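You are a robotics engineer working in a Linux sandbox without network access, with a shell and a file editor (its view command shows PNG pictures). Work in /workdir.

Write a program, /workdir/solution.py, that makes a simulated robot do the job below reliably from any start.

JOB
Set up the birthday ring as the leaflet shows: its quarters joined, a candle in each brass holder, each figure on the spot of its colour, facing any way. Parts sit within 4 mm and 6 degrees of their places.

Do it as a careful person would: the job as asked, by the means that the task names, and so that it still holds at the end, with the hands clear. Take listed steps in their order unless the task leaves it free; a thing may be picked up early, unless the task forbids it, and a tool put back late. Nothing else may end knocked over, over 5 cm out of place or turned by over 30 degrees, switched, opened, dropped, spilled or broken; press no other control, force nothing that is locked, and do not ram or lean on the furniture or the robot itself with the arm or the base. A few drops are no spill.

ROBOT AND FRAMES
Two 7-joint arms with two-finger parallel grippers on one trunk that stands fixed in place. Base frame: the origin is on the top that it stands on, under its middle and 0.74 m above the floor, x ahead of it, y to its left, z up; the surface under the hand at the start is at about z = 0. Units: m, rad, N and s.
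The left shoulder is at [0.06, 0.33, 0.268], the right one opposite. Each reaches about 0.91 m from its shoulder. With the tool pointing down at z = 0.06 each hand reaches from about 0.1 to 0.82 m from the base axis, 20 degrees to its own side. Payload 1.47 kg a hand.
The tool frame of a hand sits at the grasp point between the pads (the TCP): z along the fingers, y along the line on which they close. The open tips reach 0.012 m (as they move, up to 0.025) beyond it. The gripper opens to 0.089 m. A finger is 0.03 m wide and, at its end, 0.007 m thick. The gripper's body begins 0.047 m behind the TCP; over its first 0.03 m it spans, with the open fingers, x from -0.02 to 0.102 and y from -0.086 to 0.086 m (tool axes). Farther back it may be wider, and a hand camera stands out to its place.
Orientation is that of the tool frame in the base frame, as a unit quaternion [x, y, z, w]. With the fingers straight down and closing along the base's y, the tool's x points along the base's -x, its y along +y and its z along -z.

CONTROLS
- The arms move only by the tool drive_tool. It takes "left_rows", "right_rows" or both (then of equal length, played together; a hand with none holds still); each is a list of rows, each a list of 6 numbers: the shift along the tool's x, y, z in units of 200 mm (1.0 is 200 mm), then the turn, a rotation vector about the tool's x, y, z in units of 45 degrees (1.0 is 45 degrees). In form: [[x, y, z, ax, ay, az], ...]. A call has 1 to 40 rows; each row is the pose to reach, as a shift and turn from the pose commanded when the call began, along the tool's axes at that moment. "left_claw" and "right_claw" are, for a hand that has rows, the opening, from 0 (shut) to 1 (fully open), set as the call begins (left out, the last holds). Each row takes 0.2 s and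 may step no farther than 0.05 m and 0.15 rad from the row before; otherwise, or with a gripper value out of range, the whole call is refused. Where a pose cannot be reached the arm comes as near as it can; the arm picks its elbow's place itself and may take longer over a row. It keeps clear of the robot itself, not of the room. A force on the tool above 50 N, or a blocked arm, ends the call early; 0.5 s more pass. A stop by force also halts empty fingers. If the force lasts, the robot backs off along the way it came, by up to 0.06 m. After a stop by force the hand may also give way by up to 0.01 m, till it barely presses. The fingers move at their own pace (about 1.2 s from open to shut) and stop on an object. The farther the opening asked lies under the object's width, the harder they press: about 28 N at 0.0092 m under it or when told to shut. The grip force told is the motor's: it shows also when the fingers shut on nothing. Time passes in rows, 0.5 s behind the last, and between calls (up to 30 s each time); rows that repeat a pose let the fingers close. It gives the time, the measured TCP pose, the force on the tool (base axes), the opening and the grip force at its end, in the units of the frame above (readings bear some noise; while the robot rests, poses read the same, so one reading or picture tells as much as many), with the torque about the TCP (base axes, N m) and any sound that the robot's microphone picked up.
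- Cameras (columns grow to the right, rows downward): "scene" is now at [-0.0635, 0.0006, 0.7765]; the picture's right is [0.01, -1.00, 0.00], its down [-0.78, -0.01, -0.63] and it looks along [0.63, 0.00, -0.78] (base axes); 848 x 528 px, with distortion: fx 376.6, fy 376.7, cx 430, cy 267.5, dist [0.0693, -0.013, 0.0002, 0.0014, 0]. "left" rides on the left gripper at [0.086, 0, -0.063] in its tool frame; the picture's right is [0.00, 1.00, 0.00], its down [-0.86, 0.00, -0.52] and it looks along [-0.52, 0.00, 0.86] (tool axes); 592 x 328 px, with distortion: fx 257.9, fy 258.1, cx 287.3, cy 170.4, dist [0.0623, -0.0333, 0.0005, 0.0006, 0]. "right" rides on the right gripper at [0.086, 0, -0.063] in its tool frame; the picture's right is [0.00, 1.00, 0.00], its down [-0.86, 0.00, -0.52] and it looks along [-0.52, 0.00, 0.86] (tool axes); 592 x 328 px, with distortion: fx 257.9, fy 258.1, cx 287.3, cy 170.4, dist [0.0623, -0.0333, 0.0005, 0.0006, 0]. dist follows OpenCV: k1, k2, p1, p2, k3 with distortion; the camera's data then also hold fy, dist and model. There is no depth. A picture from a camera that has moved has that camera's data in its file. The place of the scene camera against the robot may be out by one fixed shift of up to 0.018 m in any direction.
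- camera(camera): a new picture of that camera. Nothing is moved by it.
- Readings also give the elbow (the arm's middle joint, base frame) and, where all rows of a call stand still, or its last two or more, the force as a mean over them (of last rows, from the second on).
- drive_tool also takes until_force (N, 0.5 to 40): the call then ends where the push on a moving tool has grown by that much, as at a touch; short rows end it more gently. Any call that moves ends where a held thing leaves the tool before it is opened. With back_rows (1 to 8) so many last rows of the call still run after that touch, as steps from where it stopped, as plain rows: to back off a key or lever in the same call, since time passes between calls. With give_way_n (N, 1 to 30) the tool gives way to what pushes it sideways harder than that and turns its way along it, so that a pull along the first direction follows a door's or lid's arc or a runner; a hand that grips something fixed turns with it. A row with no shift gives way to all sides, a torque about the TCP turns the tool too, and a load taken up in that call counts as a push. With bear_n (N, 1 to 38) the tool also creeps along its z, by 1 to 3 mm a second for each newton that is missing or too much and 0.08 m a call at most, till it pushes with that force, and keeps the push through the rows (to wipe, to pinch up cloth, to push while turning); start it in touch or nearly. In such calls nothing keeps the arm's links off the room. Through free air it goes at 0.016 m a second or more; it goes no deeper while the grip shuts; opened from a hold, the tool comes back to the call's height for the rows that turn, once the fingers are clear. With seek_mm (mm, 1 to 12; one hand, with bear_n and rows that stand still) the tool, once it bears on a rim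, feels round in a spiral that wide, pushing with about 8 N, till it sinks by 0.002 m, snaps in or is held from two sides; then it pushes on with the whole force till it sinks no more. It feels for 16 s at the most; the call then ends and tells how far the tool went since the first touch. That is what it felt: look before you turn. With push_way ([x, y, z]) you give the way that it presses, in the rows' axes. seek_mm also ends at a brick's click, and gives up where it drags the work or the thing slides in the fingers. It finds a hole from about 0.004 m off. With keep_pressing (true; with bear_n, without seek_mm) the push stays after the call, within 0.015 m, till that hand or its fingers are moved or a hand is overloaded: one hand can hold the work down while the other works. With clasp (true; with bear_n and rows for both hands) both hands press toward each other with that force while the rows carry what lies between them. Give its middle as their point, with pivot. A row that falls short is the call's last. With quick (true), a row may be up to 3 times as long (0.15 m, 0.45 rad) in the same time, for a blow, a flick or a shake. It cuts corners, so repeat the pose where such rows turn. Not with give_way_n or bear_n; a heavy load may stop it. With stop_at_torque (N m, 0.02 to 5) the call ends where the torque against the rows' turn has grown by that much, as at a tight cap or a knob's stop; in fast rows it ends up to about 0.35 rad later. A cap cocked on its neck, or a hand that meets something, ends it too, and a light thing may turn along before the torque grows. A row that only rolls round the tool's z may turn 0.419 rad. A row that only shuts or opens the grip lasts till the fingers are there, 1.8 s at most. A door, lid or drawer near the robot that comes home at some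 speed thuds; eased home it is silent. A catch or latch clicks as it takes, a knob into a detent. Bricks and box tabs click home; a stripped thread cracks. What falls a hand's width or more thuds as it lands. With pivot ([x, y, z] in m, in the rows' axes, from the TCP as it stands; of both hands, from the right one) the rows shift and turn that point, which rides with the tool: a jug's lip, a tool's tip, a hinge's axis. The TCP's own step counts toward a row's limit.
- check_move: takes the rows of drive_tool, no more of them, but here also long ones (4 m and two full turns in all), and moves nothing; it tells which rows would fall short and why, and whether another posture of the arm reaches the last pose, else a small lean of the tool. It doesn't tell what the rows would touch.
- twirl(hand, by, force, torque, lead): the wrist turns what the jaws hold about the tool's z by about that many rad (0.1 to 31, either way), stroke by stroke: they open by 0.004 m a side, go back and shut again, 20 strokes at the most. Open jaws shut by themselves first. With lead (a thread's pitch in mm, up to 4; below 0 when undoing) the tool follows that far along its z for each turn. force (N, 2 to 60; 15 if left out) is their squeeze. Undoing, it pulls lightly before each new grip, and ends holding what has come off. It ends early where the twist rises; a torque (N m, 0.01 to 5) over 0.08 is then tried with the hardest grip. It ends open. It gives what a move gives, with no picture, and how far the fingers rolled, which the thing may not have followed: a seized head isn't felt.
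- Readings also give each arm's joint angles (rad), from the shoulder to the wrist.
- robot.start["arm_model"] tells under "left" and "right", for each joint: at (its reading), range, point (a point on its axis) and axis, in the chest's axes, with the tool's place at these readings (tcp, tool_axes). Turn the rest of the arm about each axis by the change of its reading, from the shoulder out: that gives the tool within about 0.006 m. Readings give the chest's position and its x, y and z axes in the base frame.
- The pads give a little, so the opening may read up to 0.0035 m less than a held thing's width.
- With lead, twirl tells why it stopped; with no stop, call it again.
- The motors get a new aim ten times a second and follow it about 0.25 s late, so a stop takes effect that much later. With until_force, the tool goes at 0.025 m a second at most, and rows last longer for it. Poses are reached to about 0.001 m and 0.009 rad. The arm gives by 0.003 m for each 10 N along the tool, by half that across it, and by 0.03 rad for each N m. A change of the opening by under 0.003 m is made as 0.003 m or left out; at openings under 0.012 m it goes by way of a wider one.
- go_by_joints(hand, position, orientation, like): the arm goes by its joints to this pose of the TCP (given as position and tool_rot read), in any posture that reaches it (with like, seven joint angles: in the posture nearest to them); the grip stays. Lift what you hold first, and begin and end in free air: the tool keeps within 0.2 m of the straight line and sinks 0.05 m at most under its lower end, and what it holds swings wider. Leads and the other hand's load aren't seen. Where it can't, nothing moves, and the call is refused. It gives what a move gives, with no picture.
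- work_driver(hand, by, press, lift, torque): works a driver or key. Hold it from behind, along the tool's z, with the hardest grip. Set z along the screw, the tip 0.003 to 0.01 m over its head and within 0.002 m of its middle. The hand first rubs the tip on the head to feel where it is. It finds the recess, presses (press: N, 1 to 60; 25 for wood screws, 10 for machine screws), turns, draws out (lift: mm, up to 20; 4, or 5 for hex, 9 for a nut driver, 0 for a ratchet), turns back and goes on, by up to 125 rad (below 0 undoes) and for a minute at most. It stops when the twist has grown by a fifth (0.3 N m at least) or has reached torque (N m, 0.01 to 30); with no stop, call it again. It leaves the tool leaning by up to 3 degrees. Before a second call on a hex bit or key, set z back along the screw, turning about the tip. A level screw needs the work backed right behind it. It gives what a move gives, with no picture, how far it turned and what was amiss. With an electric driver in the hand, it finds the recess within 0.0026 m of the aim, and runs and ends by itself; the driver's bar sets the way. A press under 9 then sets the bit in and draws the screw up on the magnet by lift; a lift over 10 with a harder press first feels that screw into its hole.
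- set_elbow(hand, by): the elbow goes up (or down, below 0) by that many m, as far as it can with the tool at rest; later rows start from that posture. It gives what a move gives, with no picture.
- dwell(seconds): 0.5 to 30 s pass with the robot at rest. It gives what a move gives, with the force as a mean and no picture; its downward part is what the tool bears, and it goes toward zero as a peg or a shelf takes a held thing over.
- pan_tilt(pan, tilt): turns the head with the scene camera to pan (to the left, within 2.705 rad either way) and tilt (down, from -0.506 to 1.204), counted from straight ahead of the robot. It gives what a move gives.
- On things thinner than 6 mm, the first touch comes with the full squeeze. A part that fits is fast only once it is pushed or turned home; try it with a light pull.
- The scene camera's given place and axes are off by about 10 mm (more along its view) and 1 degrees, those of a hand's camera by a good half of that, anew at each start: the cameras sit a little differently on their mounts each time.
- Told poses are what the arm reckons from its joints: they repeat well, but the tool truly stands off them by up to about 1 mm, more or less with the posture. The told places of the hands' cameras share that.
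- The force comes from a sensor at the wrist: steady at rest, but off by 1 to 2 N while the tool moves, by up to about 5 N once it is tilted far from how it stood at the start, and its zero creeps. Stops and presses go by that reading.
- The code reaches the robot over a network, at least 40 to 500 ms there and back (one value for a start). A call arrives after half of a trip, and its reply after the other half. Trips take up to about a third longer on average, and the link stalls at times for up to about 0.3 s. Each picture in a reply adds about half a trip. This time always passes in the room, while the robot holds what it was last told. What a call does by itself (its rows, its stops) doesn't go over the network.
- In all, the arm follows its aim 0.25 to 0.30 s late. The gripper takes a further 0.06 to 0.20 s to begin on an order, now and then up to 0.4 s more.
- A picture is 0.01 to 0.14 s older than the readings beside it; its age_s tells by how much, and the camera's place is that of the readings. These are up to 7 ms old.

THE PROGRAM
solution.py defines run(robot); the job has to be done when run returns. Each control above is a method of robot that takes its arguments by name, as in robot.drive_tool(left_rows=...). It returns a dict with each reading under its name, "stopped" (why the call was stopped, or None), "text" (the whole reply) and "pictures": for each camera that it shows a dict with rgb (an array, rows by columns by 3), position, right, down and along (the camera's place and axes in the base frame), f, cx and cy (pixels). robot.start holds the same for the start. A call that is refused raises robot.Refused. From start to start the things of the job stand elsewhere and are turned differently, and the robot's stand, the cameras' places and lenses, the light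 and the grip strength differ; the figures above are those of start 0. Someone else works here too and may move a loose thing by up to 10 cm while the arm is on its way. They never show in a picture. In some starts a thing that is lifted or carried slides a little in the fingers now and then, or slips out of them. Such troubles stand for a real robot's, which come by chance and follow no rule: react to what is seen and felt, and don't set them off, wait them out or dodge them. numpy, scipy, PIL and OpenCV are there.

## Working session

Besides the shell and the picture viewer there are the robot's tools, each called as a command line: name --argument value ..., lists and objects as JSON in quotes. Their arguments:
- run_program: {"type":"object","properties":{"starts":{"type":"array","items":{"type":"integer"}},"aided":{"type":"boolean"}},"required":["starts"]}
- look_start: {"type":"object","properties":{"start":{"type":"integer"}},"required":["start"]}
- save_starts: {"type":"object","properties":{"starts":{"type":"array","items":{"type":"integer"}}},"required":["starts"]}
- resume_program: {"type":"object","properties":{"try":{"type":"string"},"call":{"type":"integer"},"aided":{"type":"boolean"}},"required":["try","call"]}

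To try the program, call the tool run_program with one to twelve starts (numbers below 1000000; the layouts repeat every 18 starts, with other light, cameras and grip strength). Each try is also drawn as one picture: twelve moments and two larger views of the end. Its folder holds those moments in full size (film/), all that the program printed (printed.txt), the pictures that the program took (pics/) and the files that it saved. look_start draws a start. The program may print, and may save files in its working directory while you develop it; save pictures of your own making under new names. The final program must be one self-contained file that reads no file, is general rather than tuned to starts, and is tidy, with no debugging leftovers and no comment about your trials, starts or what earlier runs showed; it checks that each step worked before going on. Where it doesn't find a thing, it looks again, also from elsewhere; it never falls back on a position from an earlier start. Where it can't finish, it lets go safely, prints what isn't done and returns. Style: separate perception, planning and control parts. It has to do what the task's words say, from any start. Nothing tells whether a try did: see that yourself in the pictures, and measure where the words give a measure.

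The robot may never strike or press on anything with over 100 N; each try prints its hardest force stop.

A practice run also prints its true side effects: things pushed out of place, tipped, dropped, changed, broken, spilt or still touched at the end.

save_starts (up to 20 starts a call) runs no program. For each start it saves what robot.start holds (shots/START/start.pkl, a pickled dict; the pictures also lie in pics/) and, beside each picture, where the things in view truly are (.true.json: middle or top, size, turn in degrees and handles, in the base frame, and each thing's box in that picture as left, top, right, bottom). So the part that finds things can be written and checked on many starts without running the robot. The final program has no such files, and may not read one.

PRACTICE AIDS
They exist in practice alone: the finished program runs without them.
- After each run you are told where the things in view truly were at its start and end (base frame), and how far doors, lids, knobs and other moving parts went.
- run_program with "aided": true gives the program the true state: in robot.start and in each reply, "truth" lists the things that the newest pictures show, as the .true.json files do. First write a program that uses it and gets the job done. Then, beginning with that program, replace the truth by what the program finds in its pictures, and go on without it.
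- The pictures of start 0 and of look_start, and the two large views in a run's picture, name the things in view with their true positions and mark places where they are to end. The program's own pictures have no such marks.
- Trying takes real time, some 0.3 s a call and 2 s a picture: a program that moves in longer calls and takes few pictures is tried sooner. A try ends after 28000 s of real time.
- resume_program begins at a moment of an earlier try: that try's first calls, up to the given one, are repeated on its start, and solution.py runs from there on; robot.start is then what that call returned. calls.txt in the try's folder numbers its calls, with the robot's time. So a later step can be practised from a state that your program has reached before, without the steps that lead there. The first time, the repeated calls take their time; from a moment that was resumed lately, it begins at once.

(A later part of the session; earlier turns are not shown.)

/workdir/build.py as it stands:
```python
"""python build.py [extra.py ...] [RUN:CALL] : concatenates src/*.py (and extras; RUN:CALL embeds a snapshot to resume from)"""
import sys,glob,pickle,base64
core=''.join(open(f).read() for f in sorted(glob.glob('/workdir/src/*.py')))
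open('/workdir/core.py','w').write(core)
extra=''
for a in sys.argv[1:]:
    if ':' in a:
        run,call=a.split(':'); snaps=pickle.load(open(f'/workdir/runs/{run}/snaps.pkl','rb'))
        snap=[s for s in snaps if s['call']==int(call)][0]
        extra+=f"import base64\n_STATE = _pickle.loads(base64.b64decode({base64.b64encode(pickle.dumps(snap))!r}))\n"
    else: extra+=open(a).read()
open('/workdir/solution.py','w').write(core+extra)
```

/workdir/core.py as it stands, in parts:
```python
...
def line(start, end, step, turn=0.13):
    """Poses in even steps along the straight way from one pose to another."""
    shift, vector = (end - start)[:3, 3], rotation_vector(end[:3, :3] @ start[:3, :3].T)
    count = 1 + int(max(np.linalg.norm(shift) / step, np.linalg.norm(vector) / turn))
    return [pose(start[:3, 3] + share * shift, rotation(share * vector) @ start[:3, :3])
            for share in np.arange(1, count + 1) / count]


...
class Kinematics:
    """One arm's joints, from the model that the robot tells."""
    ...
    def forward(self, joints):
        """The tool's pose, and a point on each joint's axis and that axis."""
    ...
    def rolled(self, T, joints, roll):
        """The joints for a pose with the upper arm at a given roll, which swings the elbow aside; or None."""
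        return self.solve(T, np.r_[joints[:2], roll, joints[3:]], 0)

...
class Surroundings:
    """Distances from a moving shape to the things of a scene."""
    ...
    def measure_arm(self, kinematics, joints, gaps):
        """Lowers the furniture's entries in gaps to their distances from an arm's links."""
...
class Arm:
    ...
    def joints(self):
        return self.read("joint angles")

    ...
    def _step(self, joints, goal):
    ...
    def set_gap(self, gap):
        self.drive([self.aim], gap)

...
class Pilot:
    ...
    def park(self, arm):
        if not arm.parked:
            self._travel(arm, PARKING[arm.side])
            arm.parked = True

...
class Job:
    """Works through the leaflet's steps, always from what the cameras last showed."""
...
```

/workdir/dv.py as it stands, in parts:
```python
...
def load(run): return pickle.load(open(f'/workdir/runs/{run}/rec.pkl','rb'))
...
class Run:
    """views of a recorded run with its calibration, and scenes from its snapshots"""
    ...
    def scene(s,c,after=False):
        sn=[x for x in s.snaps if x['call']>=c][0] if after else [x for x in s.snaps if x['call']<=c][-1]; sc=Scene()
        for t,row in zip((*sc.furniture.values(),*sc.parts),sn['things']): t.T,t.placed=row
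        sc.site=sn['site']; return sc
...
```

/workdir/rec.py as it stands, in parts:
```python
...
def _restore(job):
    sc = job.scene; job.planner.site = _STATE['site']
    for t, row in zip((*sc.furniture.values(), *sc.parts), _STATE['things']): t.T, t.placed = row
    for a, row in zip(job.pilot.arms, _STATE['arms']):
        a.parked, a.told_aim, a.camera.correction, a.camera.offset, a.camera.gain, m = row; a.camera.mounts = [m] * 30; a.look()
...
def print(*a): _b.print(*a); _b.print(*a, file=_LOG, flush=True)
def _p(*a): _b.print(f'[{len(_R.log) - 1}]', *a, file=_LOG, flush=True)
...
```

```bash
cd /workdir && cat > t49.py <<'E'
from dv import *
run='026_start111'
R=Run(run); sc=R.scene(303); st=R.log[0][2]
K=Kinematics(st['arm_model']['left'],st['chest position'])
around=Surroundings(sc); lf=sc.furniture['leaflet']
print('     ',np.arange(-0.1,0.71,0.1))
for j2 in np.arange(0.65,1.0,0.05):
    print(round(j2,2),[int(around.measure_arm(K,np.array([j1,j2,0,1.2,0,1.4,0]),{})[lf]*1000) for j1 in np.arange(-0.1,0.71,0.1)])
a=np.array(R.log[312][2]['left_joint angles']); b=np.array(R.log[313][1]['like'])
print('linear in joints: TCP')
for s in np.linspace(0,1,6): print(K.forward(a+(b-a)*s)[0][:3,3], K.forward(a+(b-a)*s)[1][3])
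print('straight TCP line with j3 linear / j3 fixed')
A,B=K.forward(a)[0],K.forward(b)[0]; j=a.copy(); j0=a.copy()
P=line(A,B,0.04,0.3)
for i,T in enumerate(P):
    j=K.rolled(T,j,a[2]+(b-a)[2]*(i+1)/len(P)); j0=K.rolled(K.forward(a+(b-a)*(i+1)/len(P))[0],j0,a[2])
    print(j[:4],round(around.measure_arm(K,j,{})[lf]*1000),j0[:4],round(around.measure_arm(K,j0,{})[lf]*1000))
# how many go_by_joints passed near the leaflet's corner without a touch
E
python t49.py; python - <<'E'
import pickle,numpy as np
np.set_printoptions(precision=2,suppress=True,linewidth=200)
R=pickle.load(open('/workdir/v/armrows.pkl','rb'))
best={}
for r in R:
    if not r[3] and r[0][:3]>='024': 
        k=r[:3]
        if k not in best or r[4]<best[k][0]: best[k]=r[4:]
L=sorted(best.items(),key=lambda kv:kv[1][0])
print(len(L),[sum(v[0]<t/1000 for k,v in L) for t in (5,10,15,20,25,30)])
for k,v in L[:25]: v=np.array(v); print(k,(v[:4]*1000).round(),v[4:])
E
```

```text
      [-0.1  0.   0.1  0.2  0.3  0.4  0.5  0.6  0.7]
0.65 [10, 19, 23, 22, 25, 28, 28, 28, 28]
0.7 [9, 17, 21, 19, 21, 25, 28, 28, 28]
0.75 [7, 15, 18, 17, 17, 20, 23, 26, 28]
0.8 [5, 13, 16, 14, 12, 15, 18, 21, 22]
0.85 [3, 11, 13, 10, 8, 11, 13, 15, 17]
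0.9 [1, 8, 10, 7, 4, 6, 8, 10, 11]
0.95 [0, 5, 8, 4, 0, 1, 3, 4, 5]
linear in joints: TCP
[0.6252 0.4012 0.1486] [0.3058 0.3276 0.436 ]
[0.631  0.3299 0.1355] [0.3041 0.3199 0.4381]
[0.6309 0.2572 0.1301] [0.3021 0.3123 0.4404]
[0.6249 0.1847 0.1322] [0.2996 0.3048 0.4429]
[0.6132 0.114  0.1411] [0.2968 0.2974 0.4455]
[0.5963 0.0465 0.1562] [0.2936 0.2903 0.4482]
straight TCP line with j3 linear / j3 fixed
[0.0257 0.8406 0.0269 1.0274] 13 [ 0.0444  0.7892 -0.012   1.1339] 17
[0.0376 0.8803 0.0659 0.951 ] 12 [ 0.0775  0.7837 -0.012   1.1486] 17
[0.0479 0.9061 0.1048 0.9029] 11 [ 0.1111  0.7776 -0.012   1.1628] 17
[0.0564 0.912  0.1438 0.8948] 11 [ 0.1451  0.7711 -0.012   1.1762] 17
[0.0626 0.897  0.1827 0.9284] 12 [ 0.1794  0.764  -0.012   1.189 ] 17
[0.0677 0.8667 0.2217 0.9935] 13 [ 0.214   0.7563 -0.012   1.2012] 16
[0.0733 0.8285 0.2606 1.0757] 15 [ 0.2488  0.7481 -0.012   1.2128] 16
[0.0815 0.7887 0.2996 1.1636] 17 [ 0.2837  0.7394 -0.012   1.2241] 17
[0.0944 0.7519 0.3385 1.2485] 19 [ 0.3186  0.73   -0.012   1.2351] 20
1302 [np.int64(10), np.int64(50), np.int64(219), np.int64(506), np.int64(937), np.int64(1302)]
('024_start85', 'right', 163) [-12. 200.  95. -42.] [0.52 1.38 0.33 0.38]
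('024_start85', 'right', 165) [-12. 200.  95. -42.] [0.52 1.38 0.33 0.38]
('024_start85', 'right', 166) [-10. 197.  97. -46.] [0.52 1.33 0.3  0.43]
('024_start85', 'right', 161) [ -7. 199. 100. -49.] [0.48 1.38 0.46 0.43]
('024_start85', 'right', 162) [ -7. 199. 100. -49.] [0.48 1.38 0.46 0.43]
('026_start109', 'right', 123) [  2.  22. 122. -30.] [-0.05  0.59  0.67  2.45]
('025_start103', 'right', 144) [  2. 188. 109. -54.] [0.45 1.3  0.52 0.62]
('025_start103', 'right', 145) [  2. 188. 109. -54.] [0.45 1.3  0.52 0.62]
('026_start109', 'right', 129) [  2.  18. 124. -26.] [-0.09  0.53  0.67  2.53]
('025_start103', 'right', 146) [  3. 187. 110. -54.] [0.44 1.3  0.53 0.63]
('025_start103', 'right', 143) [  5. 184. 111. -56.] [0.44 1.26 0.54 0.63]
('026_start109', 'right', 130) [  6.  14. 125. -22.] [-0.14  0.48  0.69  2.57]
('024_start85', 'right', 203) [  6. 187. 113. -55.] [0.43 1.29 0.52 0.64]
('024_start85', 'right', 205) [  6. 187. 113. -55.] [0.43 1.29 0.52 0.64]
('026_start117', 'right', 112) [  6.  77.  83. -59.] [ 0.05  0.9  -0.21  1.34]
('026_start117', 'right', 115) [  6.  77.  83. -59.] [ 0.05  0.9  -0.21  1.34]
('026_start119', 'left', 314) [ 7. 73. 53. 58.] [0.21 0.89 0.02 1.23]
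('026_start119', 'left', 317) [ 7. 73. 53. 58.] [0.21 0.89 0.02 1.23]
('026_start111', 'left', 232) [  7.  44. 115.  35.] [-0.07  0.86 -0.18  1.43]
('026_start111', 'left', 235) [  7.  44. 115.  35.] [-0.07  0.86 -0.18  1.43]
('026_start117', 'right', 121) [  7.  13. 116. -34.] [-0.57  0.31  0.51  2.4 ]
('026_start117', 'right', 123) [  7.  13. 116. -34.] [-0.57  0.31  0.51  2.4 ]
('026_start117', 'right', 120) [  7.  13. 116. -34.] [-0.57  0.31  0.51  2.4 ]
('026_start117', 'right', 111) [  7.  76.  83. -59.] [ 0.05  0.89 -0.21  1.34]
('026_start111', 'left', 231) [  7.  43. 115.  35.] [-0.07  0.85 -0.19  1.43]
```

```bash
cd /workdir && grep -n "MOVE" runs/026_start111/log.txt | head -2 | cut -c1-80; cat > x_lean.py <<'E'

def _exp(job):
    _restore(job)
    left,right=job.pilot.arms; K=left.kinematics
    job.pilot.park(right)
    a=np.array([0.012,0.794,-0.012,1.119,-0.29,1.66,-0.58]); b=np.array([0.0944,0.7519,0.3385,1.2486,0.251,1.3954,1.0873])
    def to(j,name):
        t=left.reading['time_s']; left._step(j,K.forward(j)[0])
        _p('RES',name,'leant' in left.reading['text'],f'{left.reading["time_s"]-t:.1f}s',left.joints.round(3),(left.joints-j).round(3))
    up=np.eye(7)[1]*0.3
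    left.set_gap(0.012)
    to(np.array([0.0,0.2,0,1.7,0,1.4,0]),'hub'); to(a-up,'over a'); to(a,'a')
    to(b,'a->b'); to(a,'b->a')
    to((a+b)/2,'a->half'); to(b,'half->b'); to((a+b)/2,'b->half'); to(a,'half->a')
    to(b,'a->b again')
    to(b-up/6,'b up'); to(a-up/6,'b->a, 0.05 higher'); to(b-up/6,'a->b, 0.05 higher')
    to(b-up,'over b')
Job.build=_exp
Job.finish=lambda job:None
E
python build.py rec.py x_lean.py 026_start111:61
```

```text
30:[61] MOVE blue l c0.1 (g0.0 p0.0 r0.0) w50 [0.495 0.012 0.027] az-38 lean0 ->
40:[80] MOVE red r c1.2 (g0.0 p0.1 r0.1) w50 [ 0.549 -0.278  0.036] az88 lean0 -
```

resume_program --try "026_start111" --call 61

```text
start 111: the program ran to its end; ended at 124 s after 18 calls; force stops 0; side effects: none; picture: runs/027_start111/film.png
truly, at the start (base frame, m): blue ring quarter middle [0.487, 0.004, 0.01], turned -39.0 degrees; green ring quarter middle [0.716, -0.167, 0.019], turned -108.0 degrees; yellow ring quarter middle [0.455, -0.204, 0.019], turned 89.0 degrees; red ring quarter middle [0.56, -0.278, 0.019], turned 88.0 degrees; brass candle holder middle [0.658, 0.169, 0.021], turned 91.0 degrees; beeswax candle middle [0.436, 0.166, 0.05], turned 91.0 degrees; brass candle holder middle [0.657, 0.231, 0.021], turned 91.0 degrees; beeswax candle middle [0.435, 0.228, 0.05], turned 91.0 degrees; brass candle holder middle [0.712, 0.414, 0.015], turned -152.0 degrees; beeswax candle middle [0.434, 0.29, 0.05], turned 91.0 degrees; brass candle holder middle [0.712, 0.353, 0.015], turned -84.0 degrees; beeswax candle middle [0.433, 0.352, 0.05], turned 91.0 degrees; wooden number four middle [0.509, 0.229, 0.042], turned 91.0 degrees; wooden sailing boat middle [0.584, 0.168, 0.042],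 turned 91.0 degrees; wooden fish middle [0.507, 0.353, 0.032], turned 91.0 degrees; wooden lighthouse middle [0.582, 0.292, 0.044], turned 91.0 degrees
truly, at the end (base frame, m): blue ring quarter middle [0.487, 0.004, 0.01], turned -39.0 degrees; green ring quarter middle [0.716, -0.167, 0.019], turned -108.0 degrees; yellow ring quarter middle [0.455, -0.204, 0.019], turned 89.0 degrees; red ring quarter middle [0.56, -0.278, 0.019], turned 88.0 degrees; brass candle holder middle [0.658, 0.169, 0.021], turned 91.0 degrees; beeswax candle middle [0.436, 0.166, 0.05], turned 91.0 degrees; brass candle holder middle [0.657, 0.231, 0.021], turned 91.0 degrees; beeswax candle middle [0.435, 0.228, 0.05], turned 91.0 degrees; brass candle holder middle [0.712, 0.414, 0.015], turned -152.0 degrees; beeswax candle middle [0.434, 0.29, 0.05], turned 91.0 degrees; brass candle holder middle [0.712, 0.353, 0.015], turned -84.0 degrees; beeswax candle middle [0.433, 0.352, 0.05], turned 91.0 degrees; wooden number four middle [0.509, 0.229, 0.042], turned 91.0 degrees; wooden sailing boat middle [0.584, 0.168, 0.042], turned 91.0 degrees; wooden fish middle [0.507, 0.353, 0.032], turned 91.0 degrees; wooden lighthouse middle [0.582, 0.292, 0.044], turned 91.0 degrees
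80 calls, 2 pictures, 44s real, cpu 0s
```

```bash
cd /workdir && cat runs/027_start111/log.txt | cut -c1-220
```

```text
[66] RES hub False 4.0s [-0.021  0.197  0.021  1.707 -0.002  1.393  0.   ] [-0.021 -0.003  0.021  0.007 -0.002 -0.007  0.   ]
[67] RES over a False 1.7s [-0.016  0.496  0.028  1.115 -0.307  1.663 -0.576] [-0.028  0.002  0.04  -0.004 -0.017  0.003  0.004]
[68] RES a False 1.3s [-0.007  0.794  0.019  1.122 -0.311  1.658 -0.571] [-0.019  0.     0.031  0.003 -0.021 -0.002  0.009]
[69] RES a->b False 2.8s [0.091 0.754 0.339 1.248 0.253 1.396 1.084] [-0.003  0.002  0.001 -0.001  0.002  0.001 -0.003]
[70] RES b->a False 2.9s [ 0.007  0.791 -0.009  1.127 -0.29   1.653 -0.581] [-0.005 -0.003  0.003  0.008  0.    -0.007 -0.001]
[71] RES a->half False 1.9s [ 0.054  0.771  0.162  1.189 -0.019  1.524  0.253] [ 0.001 -0.002 -0.001  0.005  0.    -0.004 -0.001]
[72] RES half->b False 1.9s [0.103 0.749 0.325 1.251 0.262 1.396 1.086] [ 0.009 -0.003 -0.014  0.002  0.011  0.001 -0.001]
[73] RES b->half False 2.1s [ 0.051  0.775  0.164  1.183 -0.023  1.527  0.251] [-0.002  0.002  0.001 -0.001 -0.004 -0.001 -0.003]
[74] RES half->a False 2.0s [ 0.     0.794  0.     1.121 -0.293  1.658 -0.578] [-0.012  0.     0.012  0.002 -0.003 -0.002  0.002]
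[75] RES a->b again False 3.0s [0.119 0.749 0.302 1.246 0.272 1.401 1.075] [ 0.025 -0.003 -0.037 -0.003  0.021  0.006 -0.012]
[76] RES b up False 1.0s [0.115 0.7   0.304 1.246 0.272 1.401 1.073] [ 0.021 -0.002 -0.035 -0.003  0.021  0.006 -0.014]
[77] RES b->a, 0.05 higher False 3.1s [-0.007  0.744  0.016  1.122 -0.307  1.658 -0.569] [-0.019  0.     0.028  0.003 -0.017 -0.002  0.011]
[78] RES a->b, 0.05 higher False 2.8s [0.101 0.696 0.328 1.257 0.253 1.389 1.086] [ 0.007 -0.006 -0.011  0.008  0.002 -0.006 -0.001]
[79] RES over b False 1.3s [0.093 0.45  0.337 1.253 0.255 1.393 1.086] [-0.001 -0.002 -0.002  0.004  0.004 -0.002 -0.001]
80 calls, 2 pictures, 44s real, cpu 0s
```

```bash
cd /workdir && python - <<'E'
import pickle
L=pickle.load(open('/workdir/runs/026_start111/rec.pkl','rb'))
kw=L[313][1]; r=L[312][2]
back=dict(hand='left',position=list(r['left_position']),orientation=list(r['left_tool_rot']),like=list(r['left_joint angles']))
open('/workdir/solution.py','w').write(f'''
def run(robot):
    for name, kw in (("there", {kw!r}), ("back", {back!r})) * 2:
        r = robot.go_by_joints(**kw)
        print(name, r["time_s"], r["left_joint angles"], [l for l in r["text"].split("\\n") if "leant" in l])
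''')
E
cat solution.py | cut -c1-200
```

```text
def run(robot):
    for name, kw in (("there", {'hand': 'left', 'position': [0.596445772907727, 0.04739476198362058, 0.15547051361383352], 'like': [0.09438697945144779, 0.7518558499811796, 0.3385174622147578, 1.24861
        r = robot.go_by_joints(**kw)
        print(name, r["time_s"], r["left_joint angles"], [l for l in r["text"].split("\n") if "leant" in l])
```

resume_program --try "026_start111" --call 312

```text
start 111: the program ran to its end; ended at 624 s after 4 calls; force stops 0; side effects: br tree is still touched; picture: runs/028_start111/film.png
truly, at the start (base frame, m): blue ring quarter middle [0.487, 0.004, 0.01], turned -39.0 degrees; green ring quarter middle [0.716, -0.167, 0.019], turned -108.0 degrees; yellow ring quarter middle [0.455, -0.204, 0.019], turned 89.0 degrees; red ring quarter middle [0.56, -0.278, 0.019], turned 88.0 degrees; brass candle holder middle [0.658, 0.169, 0.021], turned 91.0 degrees; beeswax candle middle [0.436, 0.166, 0.05], turned 91.0 degrees; brass candle holder middle [0.657, 0.231, 0.021], turned 91.0 degrees; beeswax candle middle [0.435, 0.228, 0.05], turned 91.0 degrees; brass candle holder middle [0.712, 0.414, 0.015], turned -152.0 degrees; beeswax candle middle [0.434, 0.29, 0.05], turned 91.0 degrees; brass candle holder middle [0.712, 0.353, 0.015], turned -84.0 degrees; beeswax candle middle [0.433, 0.352, 0.05], turned 91.0 degrees; wooden number four middle [0.509, 0.229, 0.042], turned 91.0 degrees; wooden sailing boat middle [0.584, 0.168, 0.042], turned 91.0 degrees; wooden fish middle [0.507, 0.353, 0.032], turned 91.0 degrees; wooden lighthouse middle [0.582, 0.292, 0.044], turned 91.0 degrees
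truly, at the end (base frame, m): blue ring quarter middle [0.509, 0.071, 0.01], turned -8.0 degrees; green ring quarter middle [0.581, -0.061, 0.01], turned -121.0 degrees; yellow ring quarter middle [0.448, -0.096, 0.01], turned 150.0 degrees; red ring quarter middle [0.412, 0.037, 0.026], turned 60.0 degrees; brass candle holder middle [0.442, -0.106, 0.022], turned 7.0 degrees; beeswax candle middle [0.436, 0.166, 0.05], turned 91.0 degrees; brass candle holder middle [0.592, -0.068, 0.022], turned 83.0 degrees; beeswax candle middle [0.435, 0.228, 0.05], turned 91.0 degrees; brass candle holder middle [0.712, 0.414, 0.015], turned -152.0 degrees; beeswax candle middle [0.434, 0.29, 0.05], turned 91.0 degrees; brass candle holder middle [0.401, 0.043, 0.037], turned -132.0 degrees; beeswax candle middle [0.433, 0.352, 0.05], turned 91.0 degrees; wooden number four middle [0.509, 0.229, 0.042], turned 91.0 degrees; wooden sailing boat middle [0.607, -0.013, 0.043], turned 150.0 degrees; wooden fish middle [0.507, 0.353, 0.032], turned 91.0 degrees; wooden lighthouse middle [0.582, 0.292, 0.044], turned 91.0 degrees
there 614.9 [0.106, 0.749, 0.319, 1.251, 0.264, 1.393, 1.077] ['the left upper arm leant on something, up to 11 N']
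back 617.7 [0.01, 0.798, -0.012, 1.112, -0.288, 1.662, -0.585] []
there 620.6 [0.11, 0.747, 0.312, 1.251, 0.269, 1.395, 1.075] []
back 623.4 [0.003, 0.799, 0.0, 1.112, -0.295, 1.662, -0.579] []
```

```bash
cd /workdir && cp solution.py v/exp_lean.py && python - <<'E'
from dv import *
L=load('026_start111'); st=L[0][2]
K=Kinematics(st['arm_model']['left'],st['chest position'])
a=np.array(L[312][2]['left_joint angles']); b=np.array(L[313][1]['like'])
def kw(j):
    T=K.forward(j)[0]; return dict(hand='left',position=T[:3,3].tolist(),orientation=Rotation.from_matrix(T[:3,:3]).as_quat().tolist(),like=j.tolist())
steps=[(s,kw(a+(b-a)*s)) for s in (0.1,0.25,0.5,0.75,1)]
open('/workdir/solution.py','w').write(f'''
def run(robot):
    def show(name, r): print(name, r["time_s"], r["left_joint angles"], [l for l in r["text"].split("\\n") if "leant" in l])
    show("start", robot.start)
    show("dwell", robot.dwell(seconds=1))
    for name, kw in {steps!r}:
        show(name, robot.go_by_joints(**kw))
''')
E
```

```text
(no output)
```

resume_program --try "026_start111" --call 312

```text
start 111: the program ran to its end; ended at 622 s after 6 calls; force stops 0; side effects: br tree is still touched; picture: runs/029_start111/film.png
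truly, at the start (base frame, m): blue ring quarter middle [0.487, 0.004, 0.01], turned -39.0 degrees; green ring quarter middle [0.716, -0.167, 0.019], turned -108.0 degrees; yellow ring quarter middle [0.455, -0.204, 0.019], turned 89.0 degrees; red ring quarter middle [0.56, -0.278, 0.019], turned 88.0 degrees; brass candle holder middle [0.658, 0.169, 0.021], turned 91.0 degrees; beeswax candle middle [0.436, 0.166, 0.05], turned 91.0 degrees; brass candle holder middle [0.657, 0.231, 0.021], turned 91.0 degrees; beeswax candle middle [0.435, 0.228, 0.05], turned 91.0 degrees; brass candle holder middle [0.712, 0.414, 0.015], turned -152.0 degrees; beeswax candle middle [0.434, 0.29, 0.05], turned 91.0 degrees; brass candle holder middle [0.712, 0.353, 0.015], turned -84.0 degrees; beeswax candle middle [0.433, 0.352, 0.05], turned 91.0 degrees; wooden number four middle [0.509, 0.229, 0.042], turned 91.0 degrees; wooden sailing boat middle [0.584, 0.168, 0.042], turned 91.0 degrees; wooden fish middle [0.507, 0.353, 0.032], turned 91.0 degrees; wooden lighthouse middle [0.582, 0.292, 0.044], turned 91.0 degrees
truly, at the end (base frame, m): blue ring quarter middle [0.509, 0.071, 0.01], turned -8.0 degrees; green ring quarter middle [0.581, -0.061, 0.01], turned -121.0 degrees; yellow ring quarter middle [0.448, -0.096, 0.01], turned 150.0 degrees; red ring quarter middle [0.412, 0.037, 0.026], turned 60.0 degrees; brass candle holder middle [0.442, -0.106, 0.022], turned 7.0 degrees; beeswax candle middle [0.436, 0.166, 0.05], turned 91.0 degrees; brass candle holder middle [0.592, -0.068, 0.022], turned 83.0 degrees; beeswax candle middle [0.435, 0.228, 0.05], turned 91.0 degrees; brass candle holder middle [0.712, 0.414, 0.015], turned -152.0 degrees; beeswax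 candle middle [0.434, 0.29, 0.05], turned 91.0 degrees; brass candle holder middle [0.401, 0.043, 0.037], turned -132.0 degrees; beeswax candle middle [0.433, 0.352, 0.05], turned 91.0 degrees; wooden number four middle [0.509, 0.229, 0.042], turned 91.0 degrees; wooden sailing boat middle [0.607, -0.013, 0.043], turned 150.0 degrees; wooden fish middle [0.507, 0.353, 0.032], turned 91.0 degrees; wooden lighthouse middle [0.582, 0.292, 0.044], turned 91.0 degrees
start 612.0 [0.017, 0.796, -0.023, 1.119, -0.288, 1.656, -0.586] []
dwell 613.8 [0.017, 0.796, -0.023, 1.119, -0.288, 1.656, -0.586] []
0.1 614.9 [0.044, 0.791, -0.012, 1.131, -0.22, 1.628, -0.429] []
0.25 617.0 [0.035, 0.78, 0.07, 1.157, -0.15, 1.587, -0.171] []
0.5 618.5 [0.054, 0.77, 0.164, 1.187, -0.023, 1.522, 0.25] []
0.75 620.0 [0.087, 0.764, 0.232, 1.208, 0.124, 1.468, 0.665] []
1 621.4 [0.099, 0.75, 0.332, 1.248, 0.255, 1.398, 1.086] []
```

```bash
cd /workdir && python build.py && wc -l solution.py && diff -rq src bak/src11; grep -n "def sweep" -A 60 src/k_arm.py
```

```text
2527 solution.py
82:    def sweep(self, postures, end):
83-        """Goes by the joints through postures, the last of which is that of a pose; returns whether it got there."""
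84-        steps = [joints for start, corner in zip([self.joints, *postures], postures)
85-                 if corner is postures[-1] or np.abs(corner - start).max() > 0.01
86-                 for joints in self.kinematics.between(start, corner, 0.5)]
87-        goals = [self.kinematics.forward(joints)[0] for joints in steps[:-1]] + [end]
88-        return all(self._step(joints, goal) for joints, goal in zip(steps, goals))
89-
90-    def _step(self, joints, goal):
91-        try:
92-            reading = self.robot.go_by_joints(
93-                hand=self.side, position=(goal[:3, 3] - self.camera.offset).tolist(), like=joints.tolist(),
94-                orientation=Rotation.from_matrix(goal[:3, :3]).as_quat().tolist())
95-        except self.robot.Refused:
96-            return self.go([goal], 0.08, until_force=10)
97-        return self._note(reading, goal)
98-
99-    def feel(self, corners, step=0.04, force=TOUCH):
100-        """Goes slowly through poses and stops at a touch; returns whether there was none."""
101-        return self.go(corners, step=step, until_force=force)
102-
103-    def press(self, rows, **options):
104-        """Lets the hand sink till it bears on something, and eases off there."""
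105-        down = -UP @ self.aim[:3, :3]
106-        self.drive([self.aim] * rows, bear_n=PRESS, push_way=down.tolist(), **options)
107-        self.told_aim = self.told
108-        if not self.reading["stopped"]:
109-            self.told_aim = shifted(self.told, -PRESS * SAG * UP)
110-
111-    def set_gap(self, gap):
112-        self.drive([self.aim], gap)
113-
114-    def look(self):
115-        picture = self.robot.camera(camera=self.side)["pictures"][self.side]
116-        self.view = View(picture, self.camera, self.told, self.gap)
117-        if self.load:
118-            self.load.T = self.view.tool @ inverse(self.grasp.T)
119-        return self.view
120-
121-
122-class Pilot:
123-    """Takes the hands through the free space of the scene, one at a time."""
124-
125-    def __init__(self, robot, scene):
126-        self.scene = scene
127-        self.arms = self.left, self.right = Arm(robot, "left"), Arm(robot, "right")
128-
129-    def travel(self, arm, end, gap=None, posture=None):
130-        """Parks the other hand and brings this one to a pose and an opening."""
131-        for other in self.arms:
132-            if other is not arm:
133-                self.park(other)
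134-        self._travel(arm, end, gap, posture)
135-
136-    def park(self, arm):
137-        if not arm.parked:
138-            self._travel(arm, PARKING[arm.side])
139-            arm.parked = True
140-
141-    def _travel(self, arm, end, gap=None, posture=None):
142-        around = Surroundings(self.scene, [arm.load])
```

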